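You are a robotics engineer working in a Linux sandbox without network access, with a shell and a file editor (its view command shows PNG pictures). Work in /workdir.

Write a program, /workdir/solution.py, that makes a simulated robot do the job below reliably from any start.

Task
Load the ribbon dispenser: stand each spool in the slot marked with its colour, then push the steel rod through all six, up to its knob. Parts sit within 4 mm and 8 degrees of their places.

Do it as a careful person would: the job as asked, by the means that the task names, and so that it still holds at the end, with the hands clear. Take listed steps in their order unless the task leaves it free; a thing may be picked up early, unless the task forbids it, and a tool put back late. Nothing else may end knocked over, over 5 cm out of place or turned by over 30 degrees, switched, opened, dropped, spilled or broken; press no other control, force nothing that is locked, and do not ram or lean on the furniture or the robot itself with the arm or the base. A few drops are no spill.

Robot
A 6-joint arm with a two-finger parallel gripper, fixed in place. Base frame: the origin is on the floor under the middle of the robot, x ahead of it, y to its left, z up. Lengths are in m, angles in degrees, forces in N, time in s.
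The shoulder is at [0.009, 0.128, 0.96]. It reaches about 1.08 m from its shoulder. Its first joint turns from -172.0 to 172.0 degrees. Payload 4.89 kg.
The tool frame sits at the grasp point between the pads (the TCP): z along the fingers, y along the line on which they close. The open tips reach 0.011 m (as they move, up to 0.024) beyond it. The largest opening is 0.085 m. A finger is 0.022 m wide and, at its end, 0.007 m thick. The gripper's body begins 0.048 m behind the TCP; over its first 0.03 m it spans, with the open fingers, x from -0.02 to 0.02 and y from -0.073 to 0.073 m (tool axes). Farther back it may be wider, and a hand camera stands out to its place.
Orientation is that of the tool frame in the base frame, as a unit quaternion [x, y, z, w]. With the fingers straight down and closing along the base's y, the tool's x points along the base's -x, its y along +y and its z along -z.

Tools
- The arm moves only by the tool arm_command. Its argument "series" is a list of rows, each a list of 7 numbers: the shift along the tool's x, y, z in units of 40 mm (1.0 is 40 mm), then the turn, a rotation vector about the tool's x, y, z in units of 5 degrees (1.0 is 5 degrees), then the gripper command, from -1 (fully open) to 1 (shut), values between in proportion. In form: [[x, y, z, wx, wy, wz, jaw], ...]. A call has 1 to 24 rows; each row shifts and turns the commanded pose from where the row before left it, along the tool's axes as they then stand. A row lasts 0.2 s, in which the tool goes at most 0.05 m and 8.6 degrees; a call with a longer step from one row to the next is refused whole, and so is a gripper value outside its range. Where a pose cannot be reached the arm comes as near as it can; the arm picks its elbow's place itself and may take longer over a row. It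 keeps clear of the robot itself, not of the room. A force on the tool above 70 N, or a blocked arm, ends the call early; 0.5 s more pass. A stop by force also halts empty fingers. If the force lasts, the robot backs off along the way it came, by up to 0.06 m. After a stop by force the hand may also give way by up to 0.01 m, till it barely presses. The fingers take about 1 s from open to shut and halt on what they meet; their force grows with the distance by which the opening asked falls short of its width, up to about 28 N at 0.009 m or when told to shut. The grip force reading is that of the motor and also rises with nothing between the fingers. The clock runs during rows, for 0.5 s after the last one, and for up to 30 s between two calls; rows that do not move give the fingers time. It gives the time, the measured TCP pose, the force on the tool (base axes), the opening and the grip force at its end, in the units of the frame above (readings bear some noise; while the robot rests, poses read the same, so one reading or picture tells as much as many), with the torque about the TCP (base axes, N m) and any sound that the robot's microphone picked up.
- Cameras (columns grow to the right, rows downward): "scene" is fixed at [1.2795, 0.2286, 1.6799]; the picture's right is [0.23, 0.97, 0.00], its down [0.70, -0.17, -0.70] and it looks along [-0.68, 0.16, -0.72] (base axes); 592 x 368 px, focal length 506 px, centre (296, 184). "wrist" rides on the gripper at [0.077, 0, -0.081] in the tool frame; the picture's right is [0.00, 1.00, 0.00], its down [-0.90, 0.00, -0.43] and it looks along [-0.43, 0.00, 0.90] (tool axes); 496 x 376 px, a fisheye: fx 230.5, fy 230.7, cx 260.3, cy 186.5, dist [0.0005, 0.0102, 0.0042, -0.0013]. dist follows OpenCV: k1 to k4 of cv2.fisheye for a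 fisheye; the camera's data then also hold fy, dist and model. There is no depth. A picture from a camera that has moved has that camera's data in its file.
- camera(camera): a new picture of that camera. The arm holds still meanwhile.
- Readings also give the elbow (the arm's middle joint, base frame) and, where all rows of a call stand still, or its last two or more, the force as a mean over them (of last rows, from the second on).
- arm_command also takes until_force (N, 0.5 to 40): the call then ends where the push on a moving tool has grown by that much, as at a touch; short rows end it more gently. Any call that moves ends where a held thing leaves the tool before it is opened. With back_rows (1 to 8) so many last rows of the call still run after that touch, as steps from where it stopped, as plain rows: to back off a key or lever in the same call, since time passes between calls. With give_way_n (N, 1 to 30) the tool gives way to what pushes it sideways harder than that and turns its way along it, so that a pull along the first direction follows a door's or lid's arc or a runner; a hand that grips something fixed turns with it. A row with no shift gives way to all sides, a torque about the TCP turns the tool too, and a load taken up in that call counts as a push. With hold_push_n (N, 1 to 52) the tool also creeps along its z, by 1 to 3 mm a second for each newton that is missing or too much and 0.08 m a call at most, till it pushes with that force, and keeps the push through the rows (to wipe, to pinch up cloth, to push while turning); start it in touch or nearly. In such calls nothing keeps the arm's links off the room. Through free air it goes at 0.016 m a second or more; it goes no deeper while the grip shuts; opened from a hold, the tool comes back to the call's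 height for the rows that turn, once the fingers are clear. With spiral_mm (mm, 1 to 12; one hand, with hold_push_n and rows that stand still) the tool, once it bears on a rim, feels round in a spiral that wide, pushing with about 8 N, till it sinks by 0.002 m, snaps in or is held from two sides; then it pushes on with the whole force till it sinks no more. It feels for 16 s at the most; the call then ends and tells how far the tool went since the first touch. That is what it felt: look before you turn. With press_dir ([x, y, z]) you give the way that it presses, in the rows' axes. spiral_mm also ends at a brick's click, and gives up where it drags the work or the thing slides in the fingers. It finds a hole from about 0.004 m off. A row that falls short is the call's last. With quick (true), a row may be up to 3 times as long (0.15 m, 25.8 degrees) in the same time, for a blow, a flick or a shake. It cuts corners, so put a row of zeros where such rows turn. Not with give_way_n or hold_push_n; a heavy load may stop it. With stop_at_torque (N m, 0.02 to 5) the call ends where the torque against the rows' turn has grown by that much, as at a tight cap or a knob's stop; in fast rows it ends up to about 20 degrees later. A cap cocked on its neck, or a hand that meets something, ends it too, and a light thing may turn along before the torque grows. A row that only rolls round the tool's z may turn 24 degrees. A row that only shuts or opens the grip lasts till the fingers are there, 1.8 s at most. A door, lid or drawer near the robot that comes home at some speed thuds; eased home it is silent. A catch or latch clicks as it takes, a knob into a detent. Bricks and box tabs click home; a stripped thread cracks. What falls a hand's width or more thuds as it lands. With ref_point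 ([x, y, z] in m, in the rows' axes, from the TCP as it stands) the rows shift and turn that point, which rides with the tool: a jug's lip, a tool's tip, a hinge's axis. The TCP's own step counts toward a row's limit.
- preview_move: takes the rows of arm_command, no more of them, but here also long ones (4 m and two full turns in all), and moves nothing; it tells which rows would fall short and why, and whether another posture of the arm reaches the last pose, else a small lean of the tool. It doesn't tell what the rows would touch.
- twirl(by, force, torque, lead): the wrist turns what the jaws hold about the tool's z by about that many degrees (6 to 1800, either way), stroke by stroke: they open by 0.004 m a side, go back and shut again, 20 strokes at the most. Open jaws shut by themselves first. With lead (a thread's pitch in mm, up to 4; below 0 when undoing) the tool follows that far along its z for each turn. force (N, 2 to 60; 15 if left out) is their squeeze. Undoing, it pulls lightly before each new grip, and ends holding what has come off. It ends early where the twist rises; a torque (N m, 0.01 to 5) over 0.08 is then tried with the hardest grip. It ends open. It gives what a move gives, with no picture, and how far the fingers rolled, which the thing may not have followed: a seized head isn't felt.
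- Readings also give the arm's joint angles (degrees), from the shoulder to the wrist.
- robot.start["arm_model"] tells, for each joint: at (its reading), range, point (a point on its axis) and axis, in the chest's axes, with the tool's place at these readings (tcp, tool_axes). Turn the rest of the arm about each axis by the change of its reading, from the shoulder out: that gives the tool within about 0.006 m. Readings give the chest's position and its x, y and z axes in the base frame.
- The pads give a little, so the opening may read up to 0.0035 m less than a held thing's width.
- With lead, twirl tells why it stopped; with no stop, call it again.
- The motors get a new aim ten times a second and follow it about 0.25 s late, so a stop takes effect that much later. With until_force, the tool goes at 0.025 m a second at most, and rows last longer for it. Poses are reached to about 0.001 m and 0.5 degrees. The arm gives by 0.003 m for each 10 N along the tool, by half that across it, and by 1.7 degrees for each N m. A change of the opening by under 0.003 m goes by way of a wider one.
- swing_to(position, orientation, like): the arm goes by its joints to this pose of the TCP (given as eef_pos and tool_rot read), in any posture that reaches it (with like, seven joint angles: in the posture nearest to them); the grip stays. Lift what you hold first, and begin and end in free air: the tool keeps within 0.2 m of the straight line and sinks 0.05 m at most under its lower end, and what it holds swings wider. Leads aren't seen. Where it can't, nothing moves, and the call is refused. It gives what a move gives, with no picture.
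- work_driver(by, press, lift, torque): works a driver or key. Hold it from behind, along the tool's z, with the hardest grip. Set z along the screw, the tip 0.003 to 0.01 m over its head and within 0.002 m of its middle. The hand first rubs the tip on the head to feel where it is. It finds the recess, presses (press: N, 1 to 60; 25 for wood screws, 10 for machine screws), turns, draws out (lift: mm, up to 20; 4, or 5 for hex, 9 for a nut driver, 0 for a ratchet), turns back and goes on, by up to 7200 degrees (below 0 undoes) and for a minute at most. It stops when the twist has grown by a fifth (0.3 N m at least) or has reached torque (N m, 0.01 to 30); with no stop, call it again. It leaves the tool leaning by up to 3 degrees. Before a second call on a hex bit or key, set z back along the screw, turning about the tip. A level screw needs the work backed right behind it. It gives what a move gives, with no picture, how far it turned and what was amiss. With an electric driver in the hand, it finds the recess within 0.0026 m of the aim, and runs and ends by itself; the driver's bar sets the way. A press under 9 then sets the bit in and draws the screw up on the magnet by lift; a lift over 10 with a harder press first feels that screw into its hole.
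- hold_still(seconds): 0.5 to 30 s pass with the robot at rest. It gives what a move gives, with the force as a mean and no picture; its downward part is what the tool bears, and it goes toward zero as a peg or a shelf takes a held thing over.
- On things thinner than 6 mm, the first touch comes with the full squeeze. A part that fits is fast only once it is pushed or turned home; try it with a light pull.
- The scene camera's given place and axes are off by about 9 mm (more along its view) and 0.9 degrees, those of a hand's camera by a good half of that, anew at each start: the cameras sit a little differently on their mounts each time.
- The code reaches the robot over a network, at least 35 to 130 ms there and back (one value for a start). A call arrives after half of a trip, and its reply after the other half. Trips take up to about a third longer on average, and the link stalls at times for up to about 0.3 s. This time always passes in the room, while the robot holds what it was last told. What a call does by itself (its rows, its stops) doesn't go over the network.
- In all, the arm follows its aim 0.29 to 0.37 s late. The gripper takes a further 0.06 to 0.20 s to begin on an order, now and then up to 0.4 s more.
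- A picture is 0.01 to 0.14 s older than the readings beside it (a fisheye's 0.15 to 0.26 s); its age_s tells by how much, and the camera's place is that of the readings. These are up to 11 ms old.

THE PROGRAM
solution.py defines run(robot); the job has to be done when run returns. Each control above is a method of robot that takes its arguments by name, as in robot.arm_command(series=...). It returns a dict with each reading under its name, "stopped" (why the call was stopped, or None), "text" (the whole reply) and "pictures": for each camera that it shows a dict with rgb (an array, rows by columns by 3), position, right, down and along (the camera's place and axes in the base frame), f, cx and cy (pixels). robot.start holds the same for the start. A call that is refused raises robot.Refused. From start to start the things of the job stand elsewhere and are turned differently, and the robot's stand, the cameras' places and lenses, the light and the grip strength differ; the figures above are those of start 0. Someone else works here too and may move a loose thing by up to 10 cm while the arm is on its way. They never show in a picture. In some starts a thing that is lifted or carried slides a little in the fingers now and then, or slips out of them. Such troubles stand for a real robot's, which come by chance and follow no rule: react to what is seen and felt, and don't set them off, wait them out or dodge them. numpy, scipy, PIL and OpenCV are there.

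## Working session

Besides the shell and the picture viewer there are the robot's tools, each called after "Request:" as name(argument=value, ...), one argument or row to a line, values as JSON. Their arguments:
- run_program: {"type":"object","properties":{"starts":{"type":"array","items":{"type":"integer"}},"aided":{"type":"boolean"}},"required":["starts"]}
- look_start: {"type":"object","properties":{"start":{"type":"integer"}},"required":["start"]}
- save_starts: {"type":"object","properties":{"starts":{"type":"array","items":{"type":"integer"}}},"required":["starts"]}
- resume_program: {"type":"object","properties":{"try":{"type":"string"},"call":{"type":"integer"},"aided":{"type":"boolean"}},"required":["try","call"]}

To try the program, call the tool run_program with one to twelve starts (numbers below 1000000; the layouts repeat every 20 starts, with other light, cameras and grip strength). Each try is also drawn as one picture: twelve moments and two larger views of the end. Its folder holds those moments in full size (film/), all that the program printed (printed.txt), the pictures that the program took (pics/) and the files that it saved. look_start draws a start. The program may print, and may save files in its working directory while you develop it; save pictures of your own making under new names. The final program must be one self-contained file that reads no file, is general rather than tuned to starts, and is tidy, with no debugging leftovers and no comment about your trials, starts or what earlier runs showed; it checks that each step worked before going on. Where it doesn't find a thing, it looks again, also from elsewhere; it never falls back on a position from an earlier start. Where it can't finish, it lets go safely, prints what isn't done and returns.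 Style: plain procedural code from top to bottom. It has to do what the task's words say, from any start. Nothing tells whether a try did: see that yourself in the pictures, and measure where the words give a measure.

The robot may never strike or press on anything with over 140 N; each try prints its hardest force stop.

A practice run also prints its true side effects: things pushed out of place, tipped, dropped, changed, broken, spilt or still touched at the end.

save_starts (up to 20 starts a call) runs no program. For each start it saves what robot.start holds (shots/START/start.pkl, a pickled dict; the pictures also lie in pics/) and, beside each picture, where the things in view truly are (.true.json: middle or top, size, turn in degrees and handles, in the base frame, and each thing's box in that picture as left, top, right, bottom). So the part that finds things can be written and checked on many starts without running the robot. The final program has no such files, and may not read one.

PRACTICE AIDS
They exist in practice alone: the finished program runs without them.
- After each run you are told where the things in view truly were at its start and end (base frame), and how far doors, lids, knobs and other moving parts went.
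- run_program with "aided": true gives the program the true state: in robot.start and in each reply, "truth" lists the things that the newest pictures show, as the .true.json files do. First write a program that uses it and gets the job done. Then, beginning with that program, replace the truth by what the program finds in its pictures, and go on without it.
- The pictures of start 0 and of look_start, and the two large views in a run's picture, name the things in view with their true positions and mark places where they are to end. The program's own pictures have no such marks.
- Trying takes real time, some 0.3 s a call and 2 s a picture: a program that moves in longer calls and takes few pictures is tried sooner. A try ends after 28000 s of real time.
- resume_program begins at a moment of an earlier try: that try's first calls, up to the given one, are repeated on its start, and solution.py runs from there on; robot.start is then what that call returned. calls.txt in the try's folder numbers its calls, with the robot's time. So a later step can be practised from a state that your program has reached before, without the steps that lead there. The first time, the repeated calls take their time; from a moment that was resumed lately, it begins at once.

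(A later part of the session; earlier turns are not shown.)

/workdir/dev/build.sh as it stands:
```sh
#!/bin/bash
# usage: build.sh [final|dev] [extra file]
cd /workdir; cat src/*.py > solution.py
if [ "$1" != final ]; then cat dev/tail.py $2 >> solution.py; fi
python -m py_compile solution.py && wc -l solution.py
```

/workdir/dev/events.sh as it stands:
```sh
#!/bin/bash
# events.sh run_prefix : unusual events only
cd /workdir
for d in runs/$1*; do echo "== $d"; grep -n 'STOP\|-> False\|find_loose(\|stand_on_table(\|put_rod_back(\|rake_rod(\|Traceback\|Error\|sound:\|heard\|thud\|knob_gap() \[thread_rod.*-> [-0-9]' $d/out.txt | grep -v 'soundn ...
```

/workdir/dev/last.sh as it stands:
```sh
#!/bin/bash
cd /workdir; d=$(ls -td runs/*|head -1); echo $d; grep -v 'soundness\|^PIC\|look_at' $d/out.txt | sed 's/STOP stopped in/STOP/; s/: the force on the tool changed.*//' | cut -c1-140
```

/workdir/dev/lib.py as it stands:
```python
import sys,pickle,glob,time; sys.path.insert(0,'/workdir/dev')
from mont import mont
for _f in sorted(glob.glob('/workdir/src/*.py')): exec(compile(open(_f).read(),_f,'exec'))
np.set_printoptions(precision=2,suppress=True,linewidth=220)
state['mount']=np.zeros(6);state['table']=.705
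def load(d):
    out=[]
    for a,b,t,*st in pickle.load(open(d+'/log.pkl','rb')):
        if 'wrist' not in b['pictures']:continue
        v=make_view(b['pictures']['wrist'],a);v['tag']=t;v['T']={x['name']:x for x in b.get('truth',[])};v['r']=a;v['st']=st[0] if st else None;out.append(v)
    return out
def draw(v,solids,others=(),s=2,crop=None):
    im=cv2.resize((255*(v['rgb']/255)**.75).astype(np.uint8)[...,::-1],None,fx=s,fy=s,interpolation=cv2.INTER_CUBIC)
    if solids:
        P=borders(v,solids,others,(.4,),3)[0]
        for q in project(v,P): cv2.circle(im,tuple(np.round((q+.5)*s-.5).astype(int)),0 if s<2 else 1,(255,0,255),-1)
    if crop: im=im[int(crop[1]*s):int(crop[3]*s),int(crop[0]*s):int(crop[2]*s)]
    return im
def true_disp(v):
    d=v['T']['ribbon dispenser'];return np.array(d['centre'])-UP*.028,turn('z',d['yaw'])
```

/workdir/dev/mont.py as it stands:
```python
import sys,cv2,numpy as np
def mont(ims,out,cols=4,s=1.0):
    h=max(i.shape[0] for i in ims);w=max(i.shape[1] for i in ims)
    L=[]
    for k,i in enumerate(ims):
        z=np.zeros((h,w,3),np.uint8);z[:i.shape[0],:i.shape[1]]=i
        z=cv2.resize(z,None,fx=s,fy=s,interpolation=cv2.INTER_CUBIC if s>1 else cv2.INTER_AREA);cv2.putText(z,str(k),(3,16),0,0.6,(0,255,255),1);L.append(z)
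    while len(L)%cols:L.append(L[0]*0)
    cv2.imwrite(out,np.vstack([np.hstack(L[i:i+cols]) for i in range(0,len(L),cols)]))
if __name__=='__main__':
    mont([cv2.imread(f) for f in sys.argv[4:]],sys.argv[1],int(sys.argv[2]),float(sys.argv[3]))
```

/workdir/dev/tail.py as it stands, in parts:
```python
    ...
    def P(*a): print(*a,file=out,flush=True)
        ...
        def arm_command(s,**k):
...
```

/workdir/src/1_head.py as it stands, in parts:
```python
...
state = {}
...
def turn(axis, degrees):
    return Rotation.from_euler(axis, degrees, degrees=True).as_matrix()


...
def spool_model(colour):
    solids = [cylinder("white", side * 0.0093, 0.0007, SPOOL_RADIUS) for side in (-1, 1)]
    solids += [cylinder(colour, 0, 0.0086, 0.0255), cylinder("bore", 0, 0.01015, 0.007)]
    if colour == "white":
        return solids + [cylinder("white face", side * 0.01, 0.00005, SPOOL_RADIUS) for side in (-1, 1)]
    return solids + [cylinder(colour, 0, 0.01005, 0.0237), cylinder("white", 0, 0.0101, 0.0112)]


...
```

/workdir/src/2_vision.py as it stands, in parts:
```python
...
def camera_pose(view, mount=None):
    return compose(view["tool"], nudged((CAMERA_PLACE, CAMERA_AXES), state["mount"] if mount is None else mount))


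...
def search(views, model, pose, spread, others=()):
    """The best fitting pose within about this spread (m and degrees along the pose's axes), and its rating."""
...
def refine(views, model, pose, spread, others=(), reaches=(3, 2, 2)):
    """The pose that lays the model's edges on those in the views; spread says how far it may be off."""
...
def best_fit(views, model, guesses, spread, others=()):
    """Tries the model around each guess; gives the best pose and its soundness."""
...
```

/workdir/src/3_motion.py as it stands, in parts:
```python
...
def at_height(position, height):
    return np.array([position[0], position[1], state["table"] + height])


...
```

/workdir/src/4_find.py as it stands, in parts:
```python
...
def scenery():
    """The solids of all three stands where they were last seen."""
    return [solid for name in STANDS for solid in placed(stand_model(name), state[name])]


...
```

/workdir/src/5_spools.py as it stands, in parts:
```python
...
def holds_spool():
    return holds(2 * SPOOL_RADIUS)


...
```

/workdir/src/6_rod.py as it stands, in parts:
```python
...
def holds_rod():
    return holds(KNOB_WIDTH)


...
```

Request:
run_program(
  starts=[9,12,13,14,16,17,18,19],
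  aided=true,
)

```text
start 9: the program ran to its end; ended at 304 s after 123 calls; force stops 0; side effects: none; picture: runs/016_start9/film.png
truly, at the start (base frame, m): ribbon dispenser middle [0.345, 0.545, 0.733], turned 1.0 degrees; red spool middle [0.642, 0.598, 0.736], turned -94.0 degrees; gold spool middle [0.693, 0.594, 0.736], turned -94.0 degrees; green spool middle [0.564, 0.604, 0.736], turned -94.0 degrees; pink spool middle [0.668, 0.596, 0.736], turned -94.0 degrees; blue spool middle [0.59, 0.602, 0.736], turned -94.0 degrees; white spool middle [0.616, 0.6, 0.736], turned -94.0 degrees; steel rod middle [0.371, 0.449, 0.725], turned -97.0 degrees
truly, at the end (base frame, m): ribbon dispenser middle [0.341, 0.543, 0.733], turned 0.0 degrees; red spool middle [0.276, 0.543, 0.746], turned -90.0 degrees; gold spool middle [0.302, 0.543, 0.746], turned -90.0 degrees; green spool middle [0.328, 0.542, 0.746], turned 90.0 degrees; pink spool middle [0.354, 0.544, 0.746], turned -90.0 degrees; blue spool middle [0.38, 0.543, 0.746], turned -90.0 degrees; white spool middle [0.406, 0.544, 0.746], turned -90.0 degrees; steel rod middle [0.355, 0.543, 0.745], turned -87.0 degrees; rod rest middle [0.37, 0.448, 0.716], turned -7.0 degrees; tally counter count key middle [0.344, 0.742, 0.755], slid to -0.0 (shut 0.0, open 0.005); tally counter clear key middle [0.31, 0.742, 0.755], slid to -0.0 (shut 0.0, open 0.005); tally counter middle [0.33, 0.73, 0.728], turned 180.0 degrees; kitchen scale tare button middle [0.59, 0.694, 0.724], slid to -0.0 (shut 0.0, open 0.002); spool holder middle [0.629, 0.599, 0.714], turned -5.0 degrees; kitchen scale middle [0.535, 0.78, 0.714], turned 0.0 degrees; small dish middle [0.33, 0.86, 0.718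], turned 180.0 degrees
truly, parts that move: kitchen scale tare button slides from 0 (shut) to 2 (open) mm: -0 at the start, -0 to -0 on the way, -0 at the end; tally counter count key slides from 0 (shut) to 5 (open) mm: -0 at the start, -0 to -0 on the way, -0 at the end; tally counter clear key slides from 0 (shut) to 5 (open) mm: -0 at the start, -0 to -0 on the way, -0 at the end
Done: six spools stand in their slots and the rod is in up to its knob.

start 12: the program ran to its end; ended at 295 s after 121 calls; force stops 0; side effects: none; picture: runs/016_start12/film.png
truly, at the start (base frame, m): ribbon dispenser middle [0.383, 0.547, 0.733], turned -5.0 degrees; red spool middle [0.646, 0.49, 0.736], turned -90.0 degrees; gold spool middle [0.698, 0.489, 0.736], turned -90.0 degrees; green spool middle [0.568, 0.49, 0.736], turned -90.0 degrees; pink spool middle [0.672, 0.49, 0.736], turned -90.0 degrees; blue spool middle [0.594, 0.49, 0.736], turned -90.0 degrees; white spool middle [0.62, 0.49, 0.736], turned -90.0 degrees; steel rod middle [0.429, 0.456, 0.725], turned -87.0 degrees; rod rest middle [0.428, 0.455, 0.716], turned 3.0 degrees; tally counter clear key middle [0.36, 0.742, 0.755], slid to -0.0 (shut 0.0, open 0.005); spool holder middle [0.633, 0.489, 0.714], turned 0.0 degrees; tally counter count key middle [0.394, 0.742, 0.755], slid to -0.0 (shut 0.0, open 0.005); tally counter middle [0.38, 0.73, 0.728], turned 180.0 degrees
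truly, at the end (base frame, m): ribbon dispenser middle [0.382, 0.547, 0.733], turned -5.0 degrees; red spool middle [0.316, 0.553, 0.746], turned -95.0 degrees; gold spool middle [0.343, 0.551, 0.746], turned -94.0 degrees; green spool middle [0.368, 0.549, 0.746], turned -95.0 degrees; pink spool middle [0.394, 0.547, 0.746], turned -95.0 degrees; blue spool middle [0.42, 0.545, 0.746], turned -94.0 degrees; white spool middle [0.446, 0.543, 0.746], turned -94.0 degrees; steel rod middle [0.395, 0.546, 0.745], turned -92.0 degrees; rod rest middle [0.428, 0.455, 0.716], turned 3.0 degrees; tally counter count key middle [0.394, 0.742, 0.755], slid to -0.0 (shut 0.0, open 0.005); spool holder middle [0.633, 0.49, 0.714], turned 0.0 degrees; tally counter clear key middle [0.36, 0.742, 0.755], slid to -0.0 (shut 0.0, open 0.005); tally counter middle [0.38, 0.73, 0.728], turned 180.0 degrees; kitchen scale middle [0.585, 0.78, 0.714], turned 0.0 degrees; small dish middle [0.38, 0.86, 0.718], turned 180.0 degrees
truly, parts that move: tally counter clear key slides from 0 (shut) to 5 (open) mm: -0 at the start, -0 to -0 on the way, -0 at the end; tally counter count key slides from 0 (shut) to 5 (open) mm: -0 at the start, -0 to -0 on the way, -0 at the end; kitchen scale tare button slides from 0 (shut) to 2 (open) mm: -0 at the start, -0 to -0 on the way, -0 at the end
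Done: six spools stand in their slots and the rod is in up to its knob.

start 13: the program ran to its end; ended at 297 s after 119 calls; force stops 0; side effects: none; picture: runs/016_start13/film.png
truly, at the start (base frame, m): ribbon dispenser middle [0.402, 0.482, 0.733], turned 28.0 degrees; red spool middle [0.69, 0.449, 0.736], turned -91.0 degrees; gold spool middle [0.742, 0.448, 0.736], turned -91.0 degrees; green spool middle [0.612, 0.45, 0.736], turned -91.0 degrees; pink spool middle [0.716, 0.448, 0.736], turned -91.0 degrees; blue spool middle [0.638, 0.449, 0.736], turned -91.0 degrees; white spool middle [0.664, 0.449, 0.736], turned -91.0 degrees; steel rod middle [0.384, 0.358, 0.725], turned -98.0 degrees; rod rest middle [0.383, 0.358, 0.716], turned -8.0 degrees; tally counter clear key middle [0.36, 0.642, 0.755], slid to -0.0 (shut 0.0, open 0.005); tally counter count key middle [0.394, 0.642, 0.755], slid to -0.0 (shut 0.0, open 0.005); tally counter middle [0.38, 0.63, 0.728], turned 180.0 degrees
truly, at the end (base frame, m): ribbon dispenser middle [0.401, 0.48, 0.733], turned 28.0 degrees; red spool middle [0.343, 0.449, 0.746], turned 118.0 degrees; gold spool middle [0.366, 0.463, 0.746], turned -62.0 degrees; green spool middle [0.389, 0.475, 0.746], turned -62.0 degrees; pink spool middle [0.411, 0.487, 0.746], turned -62.0 degrees; blue spool middle [0.435, 0.499, 0.746], turned -62.0 degrees; white spool middle [0.457, 0.511, 0.746], turned -62.0 degrees; steel rod middle [0.413, 0.487, 0.745], turned -60.0 degrees; tally counter count key middle [0.394, 0.642, 0.755], slid to -0.0 (shut 0.0, open 0.005); tally counter clear key middle [0.36, 0.642, 0.755], slid to -0.0 (shut 0.0, open 0.005); tally counter middle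 [0.38, 0.63, 0.728], turned 180.0 degrees; kitchen scale tare button middle [0.64, 0.594, 0.724], slid to -0.0 (shut 0.0, open 0.002); kitchen scale middle [0.585, 0.68, 0.714], turned 0.0 degrees; rod rest middle [0.383, 0.358, 0.716], turned -8.0 degrees; spool holder middle [0.676, 0.45, 0.714], turned 0.0 degrees; small dish middle [0.38, 0.76, 0.718], turned 180.0 degrees
truly, parts that move: tally counter clear key slides from 0 (shut) to 5 (open) mm: -0 at the start, -0 to -0 on the way, -0 at the end; tally counter count key slides from 0 (shut) to 5 (open) mm: -0 at the start, -0 to -0 on the way, -0 at the end; kitchen scale tare button slides from 0 (shut) to 2 (open) mm: -0 at the start, -0 to -0 on the way, -0 at the end
Done: six spools stand in their slots and the rod is in up to its knob.

start 14: the program ran to its end; ended at 333 s after 135 calls; force stops 0; side effects: none; picture: runs/016_start14/film.png
truly, at the start (base frame, m): ribbon dispenser middle [0.301, 0.452, 0.733], turned -8.0 degrees; red spool middle [0.526, 0.431, 0.736], turned -119.0 degrees; gold spool middle [0.572, 0.406, 0.736], turned -119.0 degrees; green spool middle [0.457, 0.468, 0.736], turned -119.0 degrees; pink spool middle [0.549, 0.418, 0.736], turned -119.0 degrees; blue spool middle [0.48, 0.456, 0.736], turned -119.0 degrees; white spool middle [0.503, 0.443, 0.736], turned -119.0 degrees; steel rod middle [0.271, 0.355, 0.725], turned -99.0 degrees; tally counter clear key middle [0.26, 0.642, 0.755], slid to -0.0 (shut 0.0, open 0.005); tally counter count key middle [0.294, 0.642, 0.755], slid to -0.0 (shut 0.0, open 0.005); tally counter middle [0.28, 0.63, 0.728], turned 180.0 degrees; small dish middle [0.28, 0.76, 0.718], turned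 180.0 degrees; marker cap middle [0.27, 0.86, 0.714], turned 150.0 degrees; rod rest middle [0.27, 0.354, 0.716], turned -9.0 degrees; marker pen middle [0.295, 0.904, 0.713], turned 150.0 degrees
truly, at the end (base frame, m): ribbon dispenser middle [0.3, 0.452, 0.733], turned -8.0 degrees; red spool middle [0.235, 0.461, 0.746], turned -97.0 degrees; gold spool middle [0.26, 0.458, 0.746], turned -98.0 degrees; green spool middle [0.286, 0.454, 0.746], turned -98.0 degrees; pink spool middle [0.312, 0.451, 0.746], turned -97.0 degrees; blue spool middle [0.338, 0.447, 0.746], turned -97.0 degrees; white spool middle [0.365, 0.444, 0.746], turned -97.0 degrees; steel rod middle [0.313, 0.45, 0.745], turned -96.0 degrees; spool holder middle [0.515, 0.438, 0.714], turned -28.0 degrees; rod rest middle [0.27, 0.355, 0.716], turned -9.0 degrees; tally counter count key middle [0.294, 0.642, 0.755], slid to -0.0 (shut 0.0, open 0.005); tally counter clear key middle [0.26, 0.642, 0.755], slid to -0.0 (shut 0.0, open 0.005); tally counter middle [0.28, 0.63, 0.728], turned 180.0 degrees; kitchen scale middle [0.485, 0.68, 0.714], turned 0.0 degrees; small dish middle [0.28, 0.76, 0.718], turned 180.0 degrees; tied ribbon middle [0.678, 0.7, 0.713], its own corners [[0.67, 0.681, 0.716], [0.683, 0.693, 0.712], [0.722, 0.765, 0.709], [0.67, 0.681, 0.713]], 100% lying open
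truly, parts that move: tally counter clear key slides from 0 (shut) to 5 (open) mm: -0 at the start, -0 to -0 on the way, -0 at the end; tally counter count key slides from 0 (shut) to 5 (open) mm: -0 at the start, -0 to -0 on the way, -0 at the end; kitchen scale tare button slides from 0 (shut) to 2 (open) mm: -0 at the start, -0 to -0 on the way, -0 at the end
Done: six spools stand in their slots and the rod is in up to its knob.

start 16: the program ran to its end; ended at 309 s after 121 calls; force stops 0; side effects: none; picture: runs/016_start16/film.png
truly, at the start (base frame, m): ribbon dispenser middle [0.285, 0.637, 0.733], turned -15.0 degrees; red spool middle [0.572, 0.56, 0.736], turned -116.0 degrees; gold spool middle [0.619, 0.537, 0.736], turned -116.0 degrees; green spool middle [0.502, 0.594, 0.736], turned -116.0 degrees; pink spool middle [0.596, 0.549, 0.736], turned -116.0 degrees; blue spool middle [0.525, 0.583, 0.736], turned -116.0 degrees; white spool middle [0.549, 0.572, 0.736], turned -116.0 degrees; steel rod middle [0.346, 0.522, 0.725], turned -103.0 degrees; rod rest middle [0.345, 0.522, 0.716], turned -13.0 degrees; tally counter clear key middle [0.26, 0.792, 0.755], slid to -0.0 (shut 0.0, open 0.005); tally counter middle [0.28, 0.78, 0.728], turned 180.0 degrees; tally counter count key middle [0.294, 0.792, 0.755], slid to -0.0 (shut 0.0, open 0.005)
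truly, at the end (base frame, m): ribbon dispenser middle [0.284, 0.638, 0.733], turned -15.0 degrees; red spool middle [0.222, 0.655, 0.746], turned -105.0 degrees; gold spool middle [0.246, 0.648, 0.746], turned -104.0 degrees; green spool middle [0.271, 0.642, 0.746], turned -105.0 degrees; pink spool middle [0.296, 0.635, 0.746], turned -105.0 degrees; blue spool middle [0.321, 0.629, 0.746], turned -105.0 degrees; white spool middle [0.347, 0.622, 0.746], turned -105.0 degrees; steel rod middle [0.297, 0.634, 0.745], turned -102.0 degrees; rod rest middle [0.345, 0.522, 0.716], turned -13.0 degrees; tally counter count key middle [0.294, 0.792, 0.755], slid to -0.0 (shut 0.0, open 0.005); tally counter middle [0.28, 0.78, 0.728], turned 180.0 degrees; kitchen scale tare button middle [0.54, 0.744, 0.724], slid to -0.0 (shut 0.0, open 0.002); spool holder middle [0.561, 0.566, 0.714], turned -26.0 degrees; kitchen scale middle [0.485, 0.83, 0.714], turned 0.0 degrees; small dish middle [0.28, 0.91, 0.718], turned 180.0 degrees
truly, parts that move: tally counter clear key slides from 0 (shut) to 5 (open) mm: -0 at the start, -0 to -0 on the way, -0 at the end; tally counter count key slides from 0 (shut) to 5 (open) mm: -0 at the start, -0 to -0 on the way, -0 at the end; kitchen scale tare button slides from 0 (shut) to 2 (open) mm: -0 at the start, -0 to -0 on the way, -0 at the end
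Done: six spools stand in their slots and the rod is in up to its knob.

start 17: the program ran to its end; ended at 289 s after 121 calls; force stops 0; side effects: none; picture: runs/016_start17/film.png
truly, at the start (base frame, m): ribbon dispenser middle [0.318, 0.535, 0.733], turned 9.0 degrees; red spool middle [0.544, 0.51, 0.736], turned -117.0 degrees; gold spool middle [0.59, 0.486, 0.736], turned -117.0 degrees; green spool middle [0.474, 0.545, 0.736], turned -117.0 degrees; pink spool middle [0.567, 0.498, 0.736], turned -117.0 degrees; blue spool middle [0.497, 0.533, 0.736], turned -117.0 degrees; white spool middle [0.521, 0.522, 0.736], turned -117.0 degrees; steel rod middle [0.366, 0.403, 0.725], turned -97.0 degrees; rod rest middle [0.365, 0.402, 0.716], turned -7.0 degrees
truly, at the end (base frame, m): ribbon dispenser middle [0.316, 0.536, 0.733], turned 9.0 degrees; red spool middle [0.252, 0.525, 0.746], turned -80.0 degrees; gold spool middle [0.277, 0.53, 0.746], turned -81.0 degrees; green spool middle [0.303, 0.535, 0.746], turned -81.0 degrees; pink spool middle [0.328, 0.539, 0.746], turned -80.0 degrees; blue spool middle [0.354, 0.542, 0.746], turned 99.0 degrees; white spool middle [0.38, 0.547, 0.746], turned -81.0 degrees; steel rod middle [0.33, 0.538, 0.745], turned -78.0 degrees; tally counter count key middle [0.294, 0.692, 0.755], slid to -0.0 (shut 0.0, open 0.005); kitchen scale tare button middle [0.54, 0.644, 0.724], slid to -0.0 (shut 0.0, open 0.002); spool holder middle [0.532, 0.516, 0.714], turned -26.0 degrees; tally counter clear key middle [0.26, 0.692, 0.755], slid to -0.0 (shut 0.0, open 0.005); tally counter middle [0.28, 0.68, 0.728], turned 180.0 degrees; kitchen scale middle [0.485, 0.73, 0.714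], turned 0.0 degrees; rod rest middle [0.365, 0.403, 0.716], turned -6.0 degrees; small dish middle [0.28, 0.81, 0.718], turned 180.0 degrees
truly, parts that move: kitchen scale tare button slides from 0 (shut) to 2 (open) mm: -0 at the start, -0 to -0 on the way, -0 at the end; tally counter count key slides from 0 (shut) to 5 (open) mm: -0 at the start, -0 to -0 on the way, -0 at the end; tally counter clear key slides from 0 (shut) to 5 (open) mm: -0 at the start, -0 to -0 on the way, -0 at the end
Done: six spools stand in their slots and the rod is in up to its knob.

start 18: the program ran to its end; ended at 299 s after 119 calls; force stops 0; side effects: none; picture: runs/016_start18/film.png
truly, at the start (base frame, m): ribbon dispenser middle [0.309, 0.487, 0.733], turned 13.0 degrees; red spool middle [0.533, 0.484, 0.736], turned -105.0 degrees; gold spool middle [0.583, 0.471, 0.736], turned -105.0 degrees; green spool middle [0.457, 0.505, 0.736], turned -105.0 degrees; pink spool middle [0.558, 0.478, 0.736], turned -105.0 degrees; blue spool middle [0.482, 0.498, 0.736], turned -105.0 degrees; white spool middle [0.507, 0.491, 0.736], turned -105.0 degrees; steel rod middle [0.379, 0.393, 0.725], turned -92.0 degrees; spool holder middle [0.52, 0.487, 0.714], turned -15.0 degrees; rod rest middle [0.378, 0.393, 0.716], turned -2.0 degrees; kitchen scale tare button middle [0.54, 0.594, 0.724], slid to -0.0 (shut 0.0, open 0.002); tally counter count key middle [0.294, 0.642, 0.755], slid to -0.0 (shut 0.0, open 0.005); kitchen scale middle [0.485, 0.68, 0.714], turned 0.0 degrees; tally counter clear key middle [0.26, 0.642, 0.755], slid to -0.0 (shut 0.0, open 0.005); tally counter middle [0.28, 0.63, 0.728], turned 180.0 degrees
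truly, at the end (base frame, m): ribbon dispenser middle [0.308, 0.487, 0.733], turned 13.0 degrees; red spool middle [0.244, 0.472, 0.746], turned -77.0 degrees; gold spool middle [0.27, 0.479, 0.746], turned -77.0 degrees; green spool middle [0.295, 0.485, 0.746], turned -77.0 degrees; pink spool middle [0.321, 0.491, 0.746], turned -77.0 degrees; blue spool middle [0.345, 0.497, 0.746], turned -77.0 degrees; white spool middle [0.37, 0.502, 0.746], turned -77.0 degrees; steel rod middle [0.32, 0.49, 0.745], turned -76.0 degrees; tally counter count key middle [0.294, 0.642, 0.755], slid to -0.0 (shut 0.0, open 0.005); tally counter clear key middle [0.26, 0.642, 0.755], slid to -0.0 (shut 0.0, open 0.005); spool holder middle [0.52, 0.488, 0.714], turned -15.0 degrees; tally counter middle [0.28, 0.63, 0.728], turned 180.0 degrees; rod rest middle [0.378, 0.392, 0.716], turned -2.0 degrees; kitchen scale tare button middle [0.54, 0.594, 0.724], slid to -0.0 (shut 0.0, open 0.002); kitchen scale middle [0.485, 0.68, 0.714], turned 0.0 degrees; small dish middle [0.28, 0.76, 0.718], turned 180.0 degrees
truly, parts that move: kitchen scale tare button slides from 0 (shut) to 2 (open) mm: -0 at the start, -0 to -0 on the way, -0 at the end; tally counter count key slides from 0 (shut) to 5 (open) mm: -0 at the start, -0 to -0 on the way, -0 at the end; tally counter clear key slides from 0 (shut) to 5 (open) mm: -0 at the start, -0 to -0 on the way, -0 at the end
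Done: six spools stand in their slots and the rod is in up to its knob.

start 19: the program ran to its end; ended at 302 s after 120 calls; force stops 0; side effects: none; picture: runs/016_start19/film.png
truly, at the start (base frame, m): ribbon dispenser middle [0.397, 0.584, 0.733], turned 179.0 degrees; red spool middle [0.636, 0.571, 0.736], turned -68.0 degrees; gold spool middle [0.684, 0.591, 0.736], turned -68.0 degrees; green spool middle [0.564, 0.542, 0.736], turned -68.0 degrees; pink spool middle [0.66, 0.581, 0.736], turned -68.0 degrees; blue spool middle [0.588, 0.552, 0.736], turned -68.0 degrees; white spool middle [0.612, 0.561, 0.736], turned -68.0 degrees; steel rod middle [0.397, 0.476, 0.725], turned -92.0 degrees; tally counter clear key middle [0.31, 0.742, 0.755], slid to -0.0 (shut 0.0, open 0.005); tally counter count key middle [0.344, 0.742, 0.755], slid to -0.0 (shut 0.0, open 0.005); tally counter middle [0.33, 0.73, 0.728], turned 180.0 degrees
truly, at the end (base frame, m): ribbon dispenser middle [0.397, 0.584, 0.733], turned 179.0 degrees; red spool middle [0.461, 0.582, 0.746], turned 89.0 degrees; gold spool middle [0.436, 0.584, 0.746], turned -90.0 degrees; green spool middle [0.41, 0.584, 0.746], turned -90.0 degrees; pink spool middle [0.384, 0.585, 0.746], turned -91.0 degrees; blue spool middle [0.358, 0.585, 0.746], turned -91.0 degrees; white spool middle [0.332, 0.585, 0.746], turned -91.0 degrees; steel rod middle [0.384, 0.584, 0.745], turned 91.0 degrees; tally counter clear key middle [0.31, 0.742, 0.755], slid to -0.0 (shut 0.0, open 0.005); tally counter count key middle [0.344, 0.742, 0.755], slid to -0.0 (shut 0.0, open 0.005); tally counter middle [0.33, 0.73, 0.728], turned 180.0 degrees; rod rest middle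 [0.396, 0.475, 0.716], turned -2.0 degrees; small dish middle [0.33, 0.86, 0.718], turned 180.0 degrees; kitchen scale middle [0.535, 0.78, 0.714], turned 0.0 degrees; kitchen scale tare button middle [0.59, 0.694, 0.724], slid to -0.0 (shut 0.0, open 0.002); spool holder middle [0.624, 0.566, 0.714], turned 23.0 degrees
truly, parts that move: tally counter clear key slides from 0 (shut) to 5 (open) mm: -0 at the start, -0 to -0 on the way, -0 at the end; tally counter count key slides from 0 (shut) to 5 (open) mm: -0 at the start, -0 to -0 on the way, -0 at the end; kitchen scale tare button slides from 0 (shut) to 2 (open) mm: -0 at the start, -0 to -0 on the way, -0 at the end
Done: six spools stand in their slots and the rod is in up to its knob.
```

```bash
cd /workdir && dev/events.sh 016 8; cat > dev/drops.py <<'E'

_D={}
def _hook(robot,c,k,P):
    if 'rng' not in _D:
        _D['rng']=np.random.default_rng(int(robot.start['pictures']['scene']['rgb'].sum())%100000);_D['n']={'s':0,'r':0}
    rng=_D['rng']
    kind='s' if holds_spool() else 'r' if holds_rod() else None
    S=k['series']
    if not kind or len(k)>1 or len(S)<6: return None
    if _D['n'][kind]>=(3 if kind=='s' else 1) or rng.random()>(0.25 if kind=='s' else 0.4): return None
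    _D['n'][kind]+=1
    i=int(rng.integers(2,len(S)-2));jaw=1-2*(state['reading']['finger_gap']+0.007)/0.085
    P('FAKE DROP STOP',kind,c,i,len(S))
    robot.arm_command(series=S[:i]+[r[:6]+[jaw] for r in S[i:i+2]])
    r=robot.arm_command(series=[[0]*6+[1]])
    r=dict(r);r['stopped']='stopped in row 1: the held thing left the tool';return r
E
dev/build.sh dev dev/drops.py
```

```text
== runs/016_start12
308: knob_gap() [thread_rod<do_job] -> 0.001 0.0s 
== runs/016_start13
288:t282.6 push_rod<thread_rod n19 [491.8 527.8 760.6] err[ 1.6 -0.9 0.2] F[4.65, 3.18, -0.02] gap19.7 STOP row 19
306: knob_gap() [thread_rod<do_job] -> 0.002 0.0s 
== runs/016_start14
288:t269.4 enter_rod<thread_rod n16 [570.7 419.8 760. ] err[ 7.8 -0.2 0.1] F[-0.1, -1.8, -0.8] gap19.6 STOP row 12
299:t287.6 enter_rod<thread_rod n16 [575.2 417.8 759.6] err[11.9 -1.9 -0.3] F[0.5, -1.2, -1.7] gap19.6 STOP row 8
314:t318.4 push_rod<thread_rod n19 [402.1 438.4 759.4] err[ 1.3 -0.7 -0.5] F[6.92, 0.87, 2.24] gap19.6 STOP row 19
327: knob_gap() [thread_rod<do_job] -> -0.000 0.0s 
== runs/016_start16
309: knob_gap() [thread_rod<do_job] -> -0.001 0.0s 
== runs/016_start17
311: knob_gap() [thread_rod<do_job] -> 0.001 0.0s 
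== runs/016_start18
302: knob_gap() [thread_rod<do_job] -> -0.001 0.0s 
== runs/016_start19
288:t287.4 push_rod<thread_rod n19 [294.1 584.9 757.5] err[-2.3 0.1 -0.8] F[-2.84, 0.76, 6.42] gap19.6 STOP row 19
300: knob_gap() [thread_rod<do_job] -> -0.000 0.0s 
== runs/016_start9
174:t174.3 seat_spool<load_spool n11 [330.8 545.4 754.9] err[-0.2 1.2 0. ] F[-0.88, -1.12, 4.69] gap53.6 STOP row 11
317: knob_gap() [thread_rod<do_job] -> 0.001 0.0s 
1245 solution.py
```

Request:
run_program(
  starts=[21,23,27,32,35,38],
  aided=true,
)

```text
start 21: the program ran to its end; ended at 671 s after 213 calls; force stops 0; side effects: rib rod on the floor; picture: runs/017_start21/film.png
truly, at the start (base frame, m): ribbon dispenser middle [0.289, 0.565, 0.733], turned -175.0 degrees; red spool middle [0.512, 0.568, 0.736], turned -77.0 degrees; gold spool middle [0.563, 0.579, 0.736], turned -77.0 degrees; green spool middle [0.436, 0.551, 0.736], turned -77.0 degrees; pink spool middle [0.538, 0.573, 0.736], turned -77.0 degrees; blue spool middle [0.461, 0.556, 0.736], turned -77.0 degrees; white spool middle [0.487, 0.562, 0.736], turned -77.0 degrees; steel rod middle [0.292, 0.458, 0.725], turned -94.0 degrees; rod rest middle [0.291, 0.458, 0.716], turned -4.0 degrees; spool holder middle [0.5, 0.564, 0.714], turned 13.0 degrees
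truly, at the end (base frame, m): ribbon dispenser middle [0.289, 0.565, 0.733], turned -175.0 degrees; red spool middle [0.355, 0.571, 0.746], turned -85.0 degrees; gold spool middle [0.328, 0.569, 0.746], turned -85.0 degrees; green spool middle [0.302, 0.567, 0.746], turned -85.0 degrees; pink spool middle [0.275, 0.565, 0.746], turned -85.0 degrees; blue spool middle [0.249, 0.563, 0.746], turned -86.0 degrees; white spool middle [0.225, 0.561, 0.746], turned -85.0 degrees; spool holder middle [0.5, 0.565, 0.714], turned 13.0 degrees; kitchen scale tare button middle [0.54, 0.694, 0.724], slid to -0.0 (shut 0.0, open 0.002); kitchen scale middle [0.485, 0.78, 0.714], turned 0.0 degrees; rod rest middle [0.291, 0.458, 0.716], turned -4.0 degrees; gold elastic cord middle [0.674, 0.752, 0.71]; tally counter count key middle [0.294, 0.742, 0.755], slid to -0.0 (shut 0.0, open 0.005); tally counter middle [0.28, 0.73, 0.728], turned 180.0 degrees; ribbon bow middle [0.677, 0.785, 0.713], turned 175.0 degrees; tally counter clear key middle [0.26, 0.742, 0.755], slid to -0.0 (shut 0.0, open 0.005)
truly, parts that move: kitchen scale tare button slides from 0 (shut) to 2 (open) mm: -0 at the start, -0 to -0 on the way, -0 at the end; tally counter count key slides from 0 (shut) to 5 (open) mm: -0 at the start, -0 to -0 on the way, -0 at the end; tally counter clear key slides from 0 (shut) to 5 (open) mm: -0 at the start, -0 to -0 on the way, -0 at the end
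Not done (the rod was not found). Not in place: rod.

start 23: the program ran to its end; ended at 1185 s after 277 calls; force stops 0; side effects: scale tare was pressed out of turn; picture: runs/017_start23/film.png
truly, at the start (base frame, m): ribbon dispenser middle [0.546, 0.608, 0.733], turned 7.0 degrees; red spool middle [0.686, 0.499, 0.736], turned -90.0 degrees; gold spool middle [0.738, 0.499, 0.736], turned -90.0 degrees; green spool middle [0.608, 0.499, 0.736], turned -90.0 degrees; pink spool middle [0.712, 0.499, 0.736], turned -90.0 degrees; blue spool middle [0.634, 0.499, 0.736], turned -90.0 degrees; white spool middle [0.66, 0.499, 0.736], turned -90.0 degrees; steel rod middle [0.442, 0.495, 0.725], turned -83.0 degrees; spool holder middle [0.673, 0.498, 0.714], turned 0.0 degrees; rod rest middle [0.441, 0.494, 0.716], turned 7.0 degrees
truly, at the end (base frame, m): ribbon dispenser middle [0.546, 0.608, 0.733], turned 7.0 degrees; red spool middle [0.688, 0.494, 0.736], turned -93.0 degrees; gold spool middle [0.74, 0.492, 0.736], turned -93.0 degrees; green spool middle [0.61, 0.496, 0.736], turned 87.0 degrees; pink spool middle [0.714, 0.491, 0.736], turned 87.0 degrees; blue spool middle [0.635, 0.496, 0.736], turned -93.0 degrees; white spool middle [0.671, 0.609, 0.715], turned 125.0 degrees; steel rod middle [0.442, 0.495, 0.725], turned -83.0 degrees; kitchen scale tare button middle [0.694, 0.719, 0.724], slid to -0.0 (shut 0.0, open 0.002); spool holder middle [0.675, 0.494, 0.714], turned -3.0 degrees; gold elastic cord middle [0.824, 0.752, 0.71]; ribbon bow middle [0.827, 0.785, 0.713], turned 175.0 degrees; kitchen scale middle [0.646, 0.809, 0.714], turned -4.0 degrees; tied ribbon middle [0.828, 0.8, 0.713],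 its own corners [[0.82, 0.781, 0.716], [0.833, 0.793, 0.712], [0.872, 0.865, 0.709], [0.82, 0.781, 0.713]], 100% lying open; tied ribbon middle [0.919, 0.783, 0.714], its own corners [[0.927, 0.803, 0.716], [0.914, 0.79, 0.712], [0.882, 0.719, 0.709], [0.927, 0.803, 0.713]], 100% lying open; bow tray middle [0.92, 0.795, 0.722], turned -178.0 degrees
truly, parts that move: tally counter clear key slides from 0 (shut) to 5 (open) mm: -0 at the start, -0 to -0 on the way, -0 at the end; tally counter count key slides from 0 (shut) to 5 (open) mm: -0 at the start, -0 to -0 on the way, -0 at the end; kitchen scale tare button slides from 0 (shut) to 2 (open) mm: -0 at the start, -0 to -0 on the way, -0 at the end
Not done (the white spool was not found). Not in place: red spool, gold spool, green spool, pink spool, blue spool, white spool, rod.

start 27: the program ran to its end; ended at 884 s after 203 calls; force stops 0; side effects: scale tare was pressed out of turn; picture: runs/017_start27/film.png
truly, at the start (base frame, m): ribbon dispenser middle [0.293, 0.598, 0.733], turned -1.0 degrees; red spool middle [0.508, 0.544, 0.736], turned -77.0 degrees; gold spool middle [0.559, 0.556, 0.736], turned -77.0 degrees; green spool middle [0.432, 0.527, 0.736], turned -77.0 degrees; pink spool middle [0.533, 0.55, 0.736], turned -77.0 degrees; blue spool middle [0.457, 0.532, 0.736], turned -77.0 degrees; white spool middle [0.483, 0.538, 0.736], turned -77.0 degrees; steel rod middle [0.288, 0.527, 0.725], turned -89.0 degrees
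truly, at the end (base frame, m): ribbon dispenser middle [0.293, 0.598, 0.733], turned -1.0 degrees; red spool middle [0.508, 0.545, 0.736], turned -77.0 degrees; gold spool middle [0.559, 0.557, 0.736], turned -78.0 degrees; green spool middle [0.432, 0.529, 0.736], turned -78.0 degrees; pink spool middle [0.533, 0.551, 0.736], turned -78.0 degrees; blue spool middle [0.457, 0.534, 0.736], turned -78.0 degrees; white spool middle [0.482, 0.539, 0.736], turned -77.0 degrees; steel rod middle [0.288, 0.527, 0.725], turned -89.0 degrees; kitchen scale middle [0.478, 0.801, 0.714], turned 7.0 degrees; kitchen scale tare button middle [0.543, 0.722, 0.724], slid to -0.0 (shut 0.0, open 0.002); tally counter count key middle [0.294, 0.742, 0.755], slid to -0.0 (shut 0.0, open 0.005); toy car chassis middle [0.5, 0.955, 0.711], turned 180.0 degrees; toy axle middle [0.479, 0.955, 0.71], turned 180.0 degrees; ribbon bow middle [0.677, 0.785, 0.713], turned 175.0 degrees; gold elastic cord middle [0.674, 0.752, 0.71]; toy axle middle [0.521, 0.955, 0.71], turned 180.0 degrees
truly, parts that move: tally counter count key slides from 0 (shut) to 5 (open) mm: -0 at the start, -0 to -0 on the way, -0 at the end; tally counter clear key slides from 0 (shut) to 5 (open) mm: -0 at the start, -0 to -0 on the way, -0 at the end; kitchen scale tare button slides from 0 (shut) to 2 (open) mm: -0 at the start, -0 to 2 on the way, -0 at the end
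Not done (the white spool was not found). Not in place: red spool, gold spool, green spool, pink spool, blue spool, white spool, rod.

start 32: the program ran to its end; ended at 417 s after 162 calls; force stops 0; side effects: none; picture: runs/017_start32/film.png
truly, at the start (base frame, m): ribbon dispenser middle [0.383, 0.547, 0.733], turned -5.0 degrees; red spool middle [0.646, 0.49, 0.736], turned -90.0 degrees; gold spool middle [0.698, 0.489, 0.736], turned -90.0 degrees; green spool middle [0.568, 0.49, 0.736], turned -90.0 degrees; pink spool middle [0.672, 0.49, 0.736], turned -90.0 degrees; blue spool middle [0.594, 0.49, 0.736], turned -90.0 degrees; white spool middle [0.62, 0.49, 0.736], turned -90.0 degrees; steel rod middle [0.429, 0.456, 0.725], turned -87.0 degrees; tally counter clear key middle [0.36, 0.742, 0.755], slid to -0.0 (shut 0.0, open 0.005); rod rest middle [0.428, 0.455, 0.716], turned 3.0 degrees; tally counter count key middle [0.394, 0.742, 0.755], slid to -0.0 (shut 0.0, open 0.005); tally counter middle [0.38, 0.73, 0.728], turned 180.0 degrees
truly, at the end (base frame, m): ribbon dispenser middle [0.381, 0.547, 0.733], turned -5.0 degrees; red spool middle [0.316, 0.552, 0.746], turned -95.0 degrees; gold spool middle [0.342, 0.551, 0.746], turned -95.0 degrees; green spool middle [0.368, 0.549, 0.746], turned -95.0 degrees; pink spool middle [0.394, 0.546, 0.746], turned -94.0 degrees; blue spool middle [0.42, 0.544, 0.746], turned 85.0 degrees; white spool middle [0.446, 0.542, 0.746], turned -95.0 degrees; steel rod middle [0.396, 0.546, 0.744], turned -92.0 degrees; rod rest middle [0.428, 0.455, 0.716], turned 3.0 degrees; tally counter count key middle [0.394, 0.742, 0.755], slid to -0.0 (shut 0.0, open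 0.005); spool holder middle [0.632, 0.49, 0.714], turned 0.0 degrees; tally counter clear key middle [0.36, 0.742, 0.755], slid to -0.0 (shut 0.0, open 0.005); tally counter middle [0.38, 0.73, 0.728], turned 180.0 degrees; kitchen scale middle [0.585, 0.78, 0.714], turned 0.0 degrees; small dish middle [0.38, 0.86, 0.718], turned 180.0 degrees
truly, parts that move: tally counter clear key slides from 0 (shut) to 5 (open) mm: -0 at the start, -0 to -0 on the way, -0 at the end; tally counter count key slides from 0 (shut) to 5 (open) mm: -0 at the start, -0 to -0 on the way, -0 at the end; kitchen scale tare button slides from 0 (shut) to 2 (open) mm: -0 at the start, -0 to -0 on the way, -0 at the end
Done: six spools stand in their slots and the rod is in up to its knob.

start 35: the program ran to its end; ended at 453 s after 168 calls; force stops 0; side effects: none; picture: runs/017_start35/film.png
truly, at the start (base frame, m): ribbon dispenser middle [0.337, 0.536, 0.733], turned 6.0 degrees; red spool middle [0.574, 0.426, 0.736], turned -90.0 degrees; gold spool middle [0.626, 0.425, 0.736], turned -90.0 degrees; green spool middle [0.496, 0.426, 0.736], turned -90.0 degrees; pink spool middle [0.6, 0.425, 0.736], turned -90.0 degrees; blue spool middle [0.522, 0.426, 0.736], turned -90.0 degrees; white spool middle [0.548, 0.426, 0.736], turned -90.0 degrees; steel rod middle [0.324, 0.396, 0.725], turned -87.0 degrees; rod rest middle [0.324, 0.395, 0.716], turned 3.0 degrees; tally counter count key middle [0.344, 0.692, 0.755], slid to -0.0 (shut 0.0, open 0.005); tally counter clear key middle [0.31, 0.692, 0.755], slid to -0.0 (shut 0.0, open 0.005); spool holder middle [0.561, 0.425, 0.714], turned 0.0 degrees; tally counter middle [0.33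, 0.68, 0.728], turned 180.0 degrees; kitchen scale tare button middle [0.59, 0.644, 0.724], slid to -0.0 (shut 0.0, open 0.002)
truly, at the end (base frame, m): ribbon dispenser middle [0.335, 0.535, 0.733], turned 6.0 degrees; red spool middle [0.27, 0.529, 0.746], turned -84.0 degrees; gold spool middle [0.297, 0.532, 0.746], turned -84.0 degrees; green spool middle [0.322, 0.534, 0.746], turned 96.0 degrees; pink spool middle [0.348, 0.536, 0.746], turned 96.0 degrees; blue spool middle [0.374, 0.539, 0.746], turned 97.0 degrees; white spool middle [0.4, 0.543, 0.746], turned -84.0 degrees; steel rod middle [0.349, 0.537, 0.745], turned -83.0 degrees; tally counter count key middle [0.344, 0.692, 0.755], slid to -0.0 (shut 0.0, open 0.005); tally counter clear key middle [0.31, 0.692, 0.755], slid to -0.0 (shut 0.0, open 0.005); tally counter middle [0.33, 0.68, 0.728], turned 180.0 degrees; kitchen scale tare button middle [0.59, 0.644, 0.724], slid to -0.0 (shut 0.0, open 0.002); kitchen scale middle [0.535, 0.73, 0.714], turned 0.0 degrees; spool holder middle [0.561, 0.423, 0.714], turned 0.0 degrees; rod rest middle [0.324, 0.396, 0.716], turned 3.0 degrees; small dish middle [0.33, 0.81, 0.718], turned 180.0 degrees
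truly, parts that move: tally counter count key slides from 0 (shut) to 5 (open) mm: -0 at the start, -0 to -0 on the way, -0 at the end; tally counter clear key slides from 0 (shut) to 5 (open) mm: -0 at the start, -0 to -0 on the way, -0 at the end; kitchen scale tare button slides from 0 (shut) to 2 (open) mm: -0 at the start, -0 to -0 on the way, -0 at the end
Done: six spools stand in their slots and the rod is in up to its knob.

start 38: the program ran to its end; ended at 339 s after 137 calls; force stops 0; side effects: none; picture: runs/017_start38/film.png
truly, at the start (base frame, m): ribbon dispenser middle [0.309, 0.488, 0.733], turned 13.0 degrees; red spool middle [0.532, 0.485, 0.736], turned -105.0 degrees; gold spool middle [0.583, 0.471, 0.736], turned -105.0 degrees; green spool middle [0.457, 0.505, 0.736], turned -105.0 degrees; pink spool middle [0.557, 0.478, 0.736], turned -105.0 degrees; blue spool middle [0.482, 0.498, 0.736], turned -105.0 degrees; white spool middle [0.507, 0.491, 0.736], turned -105.0 degrees; steel rod middle [0.379, 0.394, 0.725], turned -92.0 degrees; rod rest middle [0.378, 0.393, 0.716], turned -2.0 degrees; tally counter clear key middle [0.26, 0.642, 0.755], slid to -0.0 (shut 0.0, open 0.005); tally counter count key middle [0.294, 0.642, 0.755], slid to -0.0 (shut 0.0, open 0.005); tally counter middle [0.28, 0.63, 0.728], turned 180.0 degrees; spool holder middle [0.52, 0.487, 0.714], turned -15.0 degrees
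truly, at the end (base frame, m): ribbon dispenser middle [0.309, 0.488, 0.733], turned 13.0 degrees; red spool middle [0.246, 0.474, 0.746], turned -77.0 degrees; gold spool middle [0.271, 0.48, 0.746], turned -77.0 degrees; green spool middle [0.296, 0.485, 0.746], turned -77.0 degrees; pink spool middle [0.321, 0.491, 0.746], turned -77.0 degrees; blue spool middle [0.346, 0.496, 0.746], turned -77.0 degrees; white spool middle [0.372, 0.503, 0.746], turned -77.0 degrees; steel rod middle [0.322, 0.49, 0.745], turned -74.0 degrees; tally counter count key middle [0.294, 0.642, 0.755], slid to -0.0 (shut 0.0, open 0.005); spool holder middle [0.52, 0.489, 0.714], turned -15.0 degrees; tally counter clear key middle [0.26, 0.642, 0.755], slid to -0.0 (shut 0.0, open 0.005); tally counter middle [0.28, 0.63, 0.728], turned 180.0 degrees; rod rest middle [0.378, 0.393, 0.716], turned -2.0 degrees; kitchen scale tare button middle [0.54, 0.594, 0.724], slid to -0.0 (shut 0.0, open 0.002); kitchen scale middle [0.485, 0.68, 0.714], turned 0.0 degrees; small dish middle [0.28, 0.76, 0.718], turned 180.0 degrees
truly, parts that move: tally counter clear key slides from 0 (shut) to 5 (open) mm: -0 at the start, -0 to -0 on the way, -0 at the end; tally counter count key slides from 0 (shut) to 5 (open) mm: -0 at the start, -0 to -0 on the way, -0 at the end; kitchen scale tare button slides from 0 (shut) to 2 (open) mm: -0 at the start, -0 to -0 on the way, -0 at the end
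Done: six spools stand in their slots and the rod is in up to its knob.
```

```bash
cd /workdir; for s in 23 27; do echo == $s; grep 'FAKE\|find_loose(\|TRUE white\|shows_spool(\| grip(\|held thing' runs/017_start$s/out.txt | sed 's/ \[[a-z_<]*\] ->/ ->/; s/  */ /g; s/ tool .*//' | cut -c1-110 | head -16; done; echo == 21; grep 'FAKE\|find_loose(\|TRUE steel\|held thing' runs/017_start21/out.txt | sed 's/ \[[a-z_<]*\] ->/ ->/; s/  */ /g; s/ tool .*//' | cut -c1-110
```

```text
== 23
 TRUE white spool [0.66, 0.499, 0.736] -90.0 90
 shows_spool(white) -> True 0.0s 
 grip() -> True 0.0s <[1. 0. 9.5] 0.0 0.0>
FAKE DROP STOP s move<rise<grasp_spool 2 12
t59.5 move<rise<grasp_spool n12 [661. 499.3 786.2] err[ 0.5 0.4 -34.1] F[-0.53, 0.33, 6.53] gap0.1 STOP stoppe
 TRUE white spool [0.66, 0.497, 0.736] -89.0 90
 find_loose(white) -> (<[638.5 679.3 743.3] 88.6 4.9>, ({}, {})) 24.8s 
 grip() -> False 0.0s <[-0.7 0. 10.6] 0.1 0.0>
 find_loose(white) -> (<[ 920.2 1215.8 736.4] -80.6 -55.0>, ({}, {})) 80.6s 
 grip() -> False 0.0s <[-0.7 0. 10.6] 0.1 0.0>
 find_loose(white) -> (<[441.8 727.3 755. ] -177.0 -16.0>, ({}, {})) 91.3s 
 grip() -> False 0.0s <[0.1 0. 8.9] 0.1 0.2>
 find_loose(white) -> (<[441.1 722. 757.3] 2.2 17.1>, ({}, {})) 28.8s 
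 grip() -> False 0.0s <[-0.9 0. 8.6] 0.0 0.2>
 find_loose(white) -> (<[954.7 743.7 718.4] -158.4 -50.9>, ({}, {})) 30.3s 
 grip() -> False 0.0s <[-0.9 0. 8.6] 0.0 0.2>
== 27
 TRUE white spool [0.483, 0.538, 0.736] -77.0 90
 shows_spool(white) -> True 0.0s 
 grip() -> True 0.0s <[ 0.6 -0. 8.9] 0.1 0.2>
FAKE DROP STOP s move<rise<grasp_spool 5 12
t58.5 move<rise<grasp_spool n12 [482.3 538.7 810.3] err[-0.7 0.4 -9.4] F[0.15, -0.02, 0.37] gap0.0 STOP stoppe
 find_loose(white) -> (<[482.1 538.8 734.9] 12.4 -0.3>, ({}, {})) 59.0s 
 grip() -> True 0.0s <[-0.7 -0. 9. ] -0.2 0.0>
FAKE DROP STOP s move<rise<grasp_spool 9 12
t176.2 move<rise<grasp_spool n12 [481.2 539.2 819.7] err[-0.8 0.3 -0. ] F[-0.09, 0.08, 0.04] gap0.0 STOP stopp
 find_loose(white) -> (<[542.9 698.5 717.5] 31.5 -59.7>, ({}, {})) 61.4s 
 grip() -> False 0.0s <[-6.2 -0. 25.9] 1.8 -38.5>
 find_loose(white) -> (<[483.3 539.5 735.6] 12.0 0.2>, ({}, {})) 32.2s 
 grip() -> True 0.0s <[-0.3 0. 8.9] -0.2 0.1>
FAKE DROP STOP s move<rise<grasp_spool 4 12
t363.5 move<rise<grasp_spool n12 [483.2 539. 800.1] err[ -0. -0.4 -19.6] F[0.19, -0.04, -0.02] gap0.0 STOP sto
 find_loose(white) -> (<[828.9 812.7 756.7] -179.2 -42.0>, ({}, {})) 109.4s 
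== 21
 TRUE steel rod [0.292, 0.458, 0.725] -94.0 90
 TRUE steel rod [0.22, 0.56, 0.823] 56.0 101
FAKE DROP STOP r move<travel<lower 4 11
t296.8 move<travel<lower n11 [ 20.3 543.2 820.5] err[16.2 1. 0.3] F[0.06, 0.1, -0.19] gap0.0 STOP stopped in r
 TRUE steel rod [-0.126, 0.541, 0.007] 93.0 88
```

```bash
cd /workdir && cat > /tmp/g.py <<'E'
exec(open('/workdir/dev/lib.py').read())
import re
out=[]
for r in sys.argv[2:]:
    V=load('runs/'+r)
    txt=open(f'runs/{r}/out.txt').read().split('\n')
    names={};pend=[]
    for l in txt:
        m=re.match(r'PIC (\d+) look<look_at<find_loose',l)
        if m:pend.append(int(m.group(1)))
        m=re.match(r'  find_loose\((\w+)\)',l)
        if m:
            for p in pend:names[p]=m.group(1)
            pend=[]
    for p in pend:names[p]='rod' if r.endswith('21') else 'white'
    I=sorted(names)[::2]
    for i in I[:22]:
        views=V[i:i+2];name=names[i];state.update(views[0]['st'])
        if name=='rod':continue
        e,a=camera_pose(views[0],np.zeros(6));lead=e+.22*a[:,2]
        model=spool_model(name);spread=np.array([0.011, 0.011, 0.011, 0, 22, 20])
        attitudes = [(0, 90)] + [(yaw, 0) for yaw in range(0, 180, 30)] + [(yaw, 45) for yaw in range(0, 360, 45)]
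        turns = [turn("z", yaw) @ turn("y", tilt) for yaw, tilt in attitudes]
        places = [at_height(lead, max(0.01, lead[2] - state["table"] + lift)) for lift in (-0.015, 0, 0.015)]
        pose,s=best_fit(views,model,[(p,t) for p in places for t in turns],spread,scenery())
        pose, _ = search(views, model, pose, spread / 3, scenery())
        pose = refine(views, model, pose, spread / 3, scenery())
        T={}
        for u in V[:i+2]:T.update(u['T'])
        err=np.linalg.norm(pose[0]-T[name+' spool']['centre'])
        out.append((r,i,name,pose,err))
pickle.dump(out,open(sys.argv[1],'wb'))
E
export OMP_NUM_THREADS=1; python /tmp/g.py /tmp/g0.pkl 017_start23 017_start21 017_start38 012_start15 & python /tmp/g.py /tmp/g1.pkl 017_start27 017_start32 017_start35 013_start6; wait
cat > /tmp/h.py <<'E'
exec(open('/workdir/dev/lib.py').read())
D=pickle.load(open('/tmp/g0.pkl','rb'))+pickle.load(open('/tmp/g1.pkl','rb'))
out=[];cur=None
for r,i,name,pose,err in D:
    if r!=cur:L=pickle.load(open(f'runs/{r}/log.pkl','rb'));cur=r
    out.append((r,i,name,pose,err,L[i:i+2]))
pickle.dump(out,open('/tmp/pairs.pkl','wb'));print(len(out),[(o[0][4:],o[1],o[2],round(o[4]*1e3)) for o in out if o[4]<.03])
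E
python /tmp/h.py
```

```text
bash:  4271 Killed                     python /tmp/g.py /tmp/g0.pkl 017_start23 017_start21 017_start38 012_start15
Traceback (most recent call last):
  File "/tmp/h.py", line 2, in <module>
    D=pickle.load(open('/tmp/g0.pkl','rb'))+pickle.load(open('/tmp/g1.pkl','rb'))
                  ~~~~^^^^^^^^^^^^^^^^^^^^
FileNotFoundError: [Errno 2] No such file or directory: '/tmp/g0.pkl'
```

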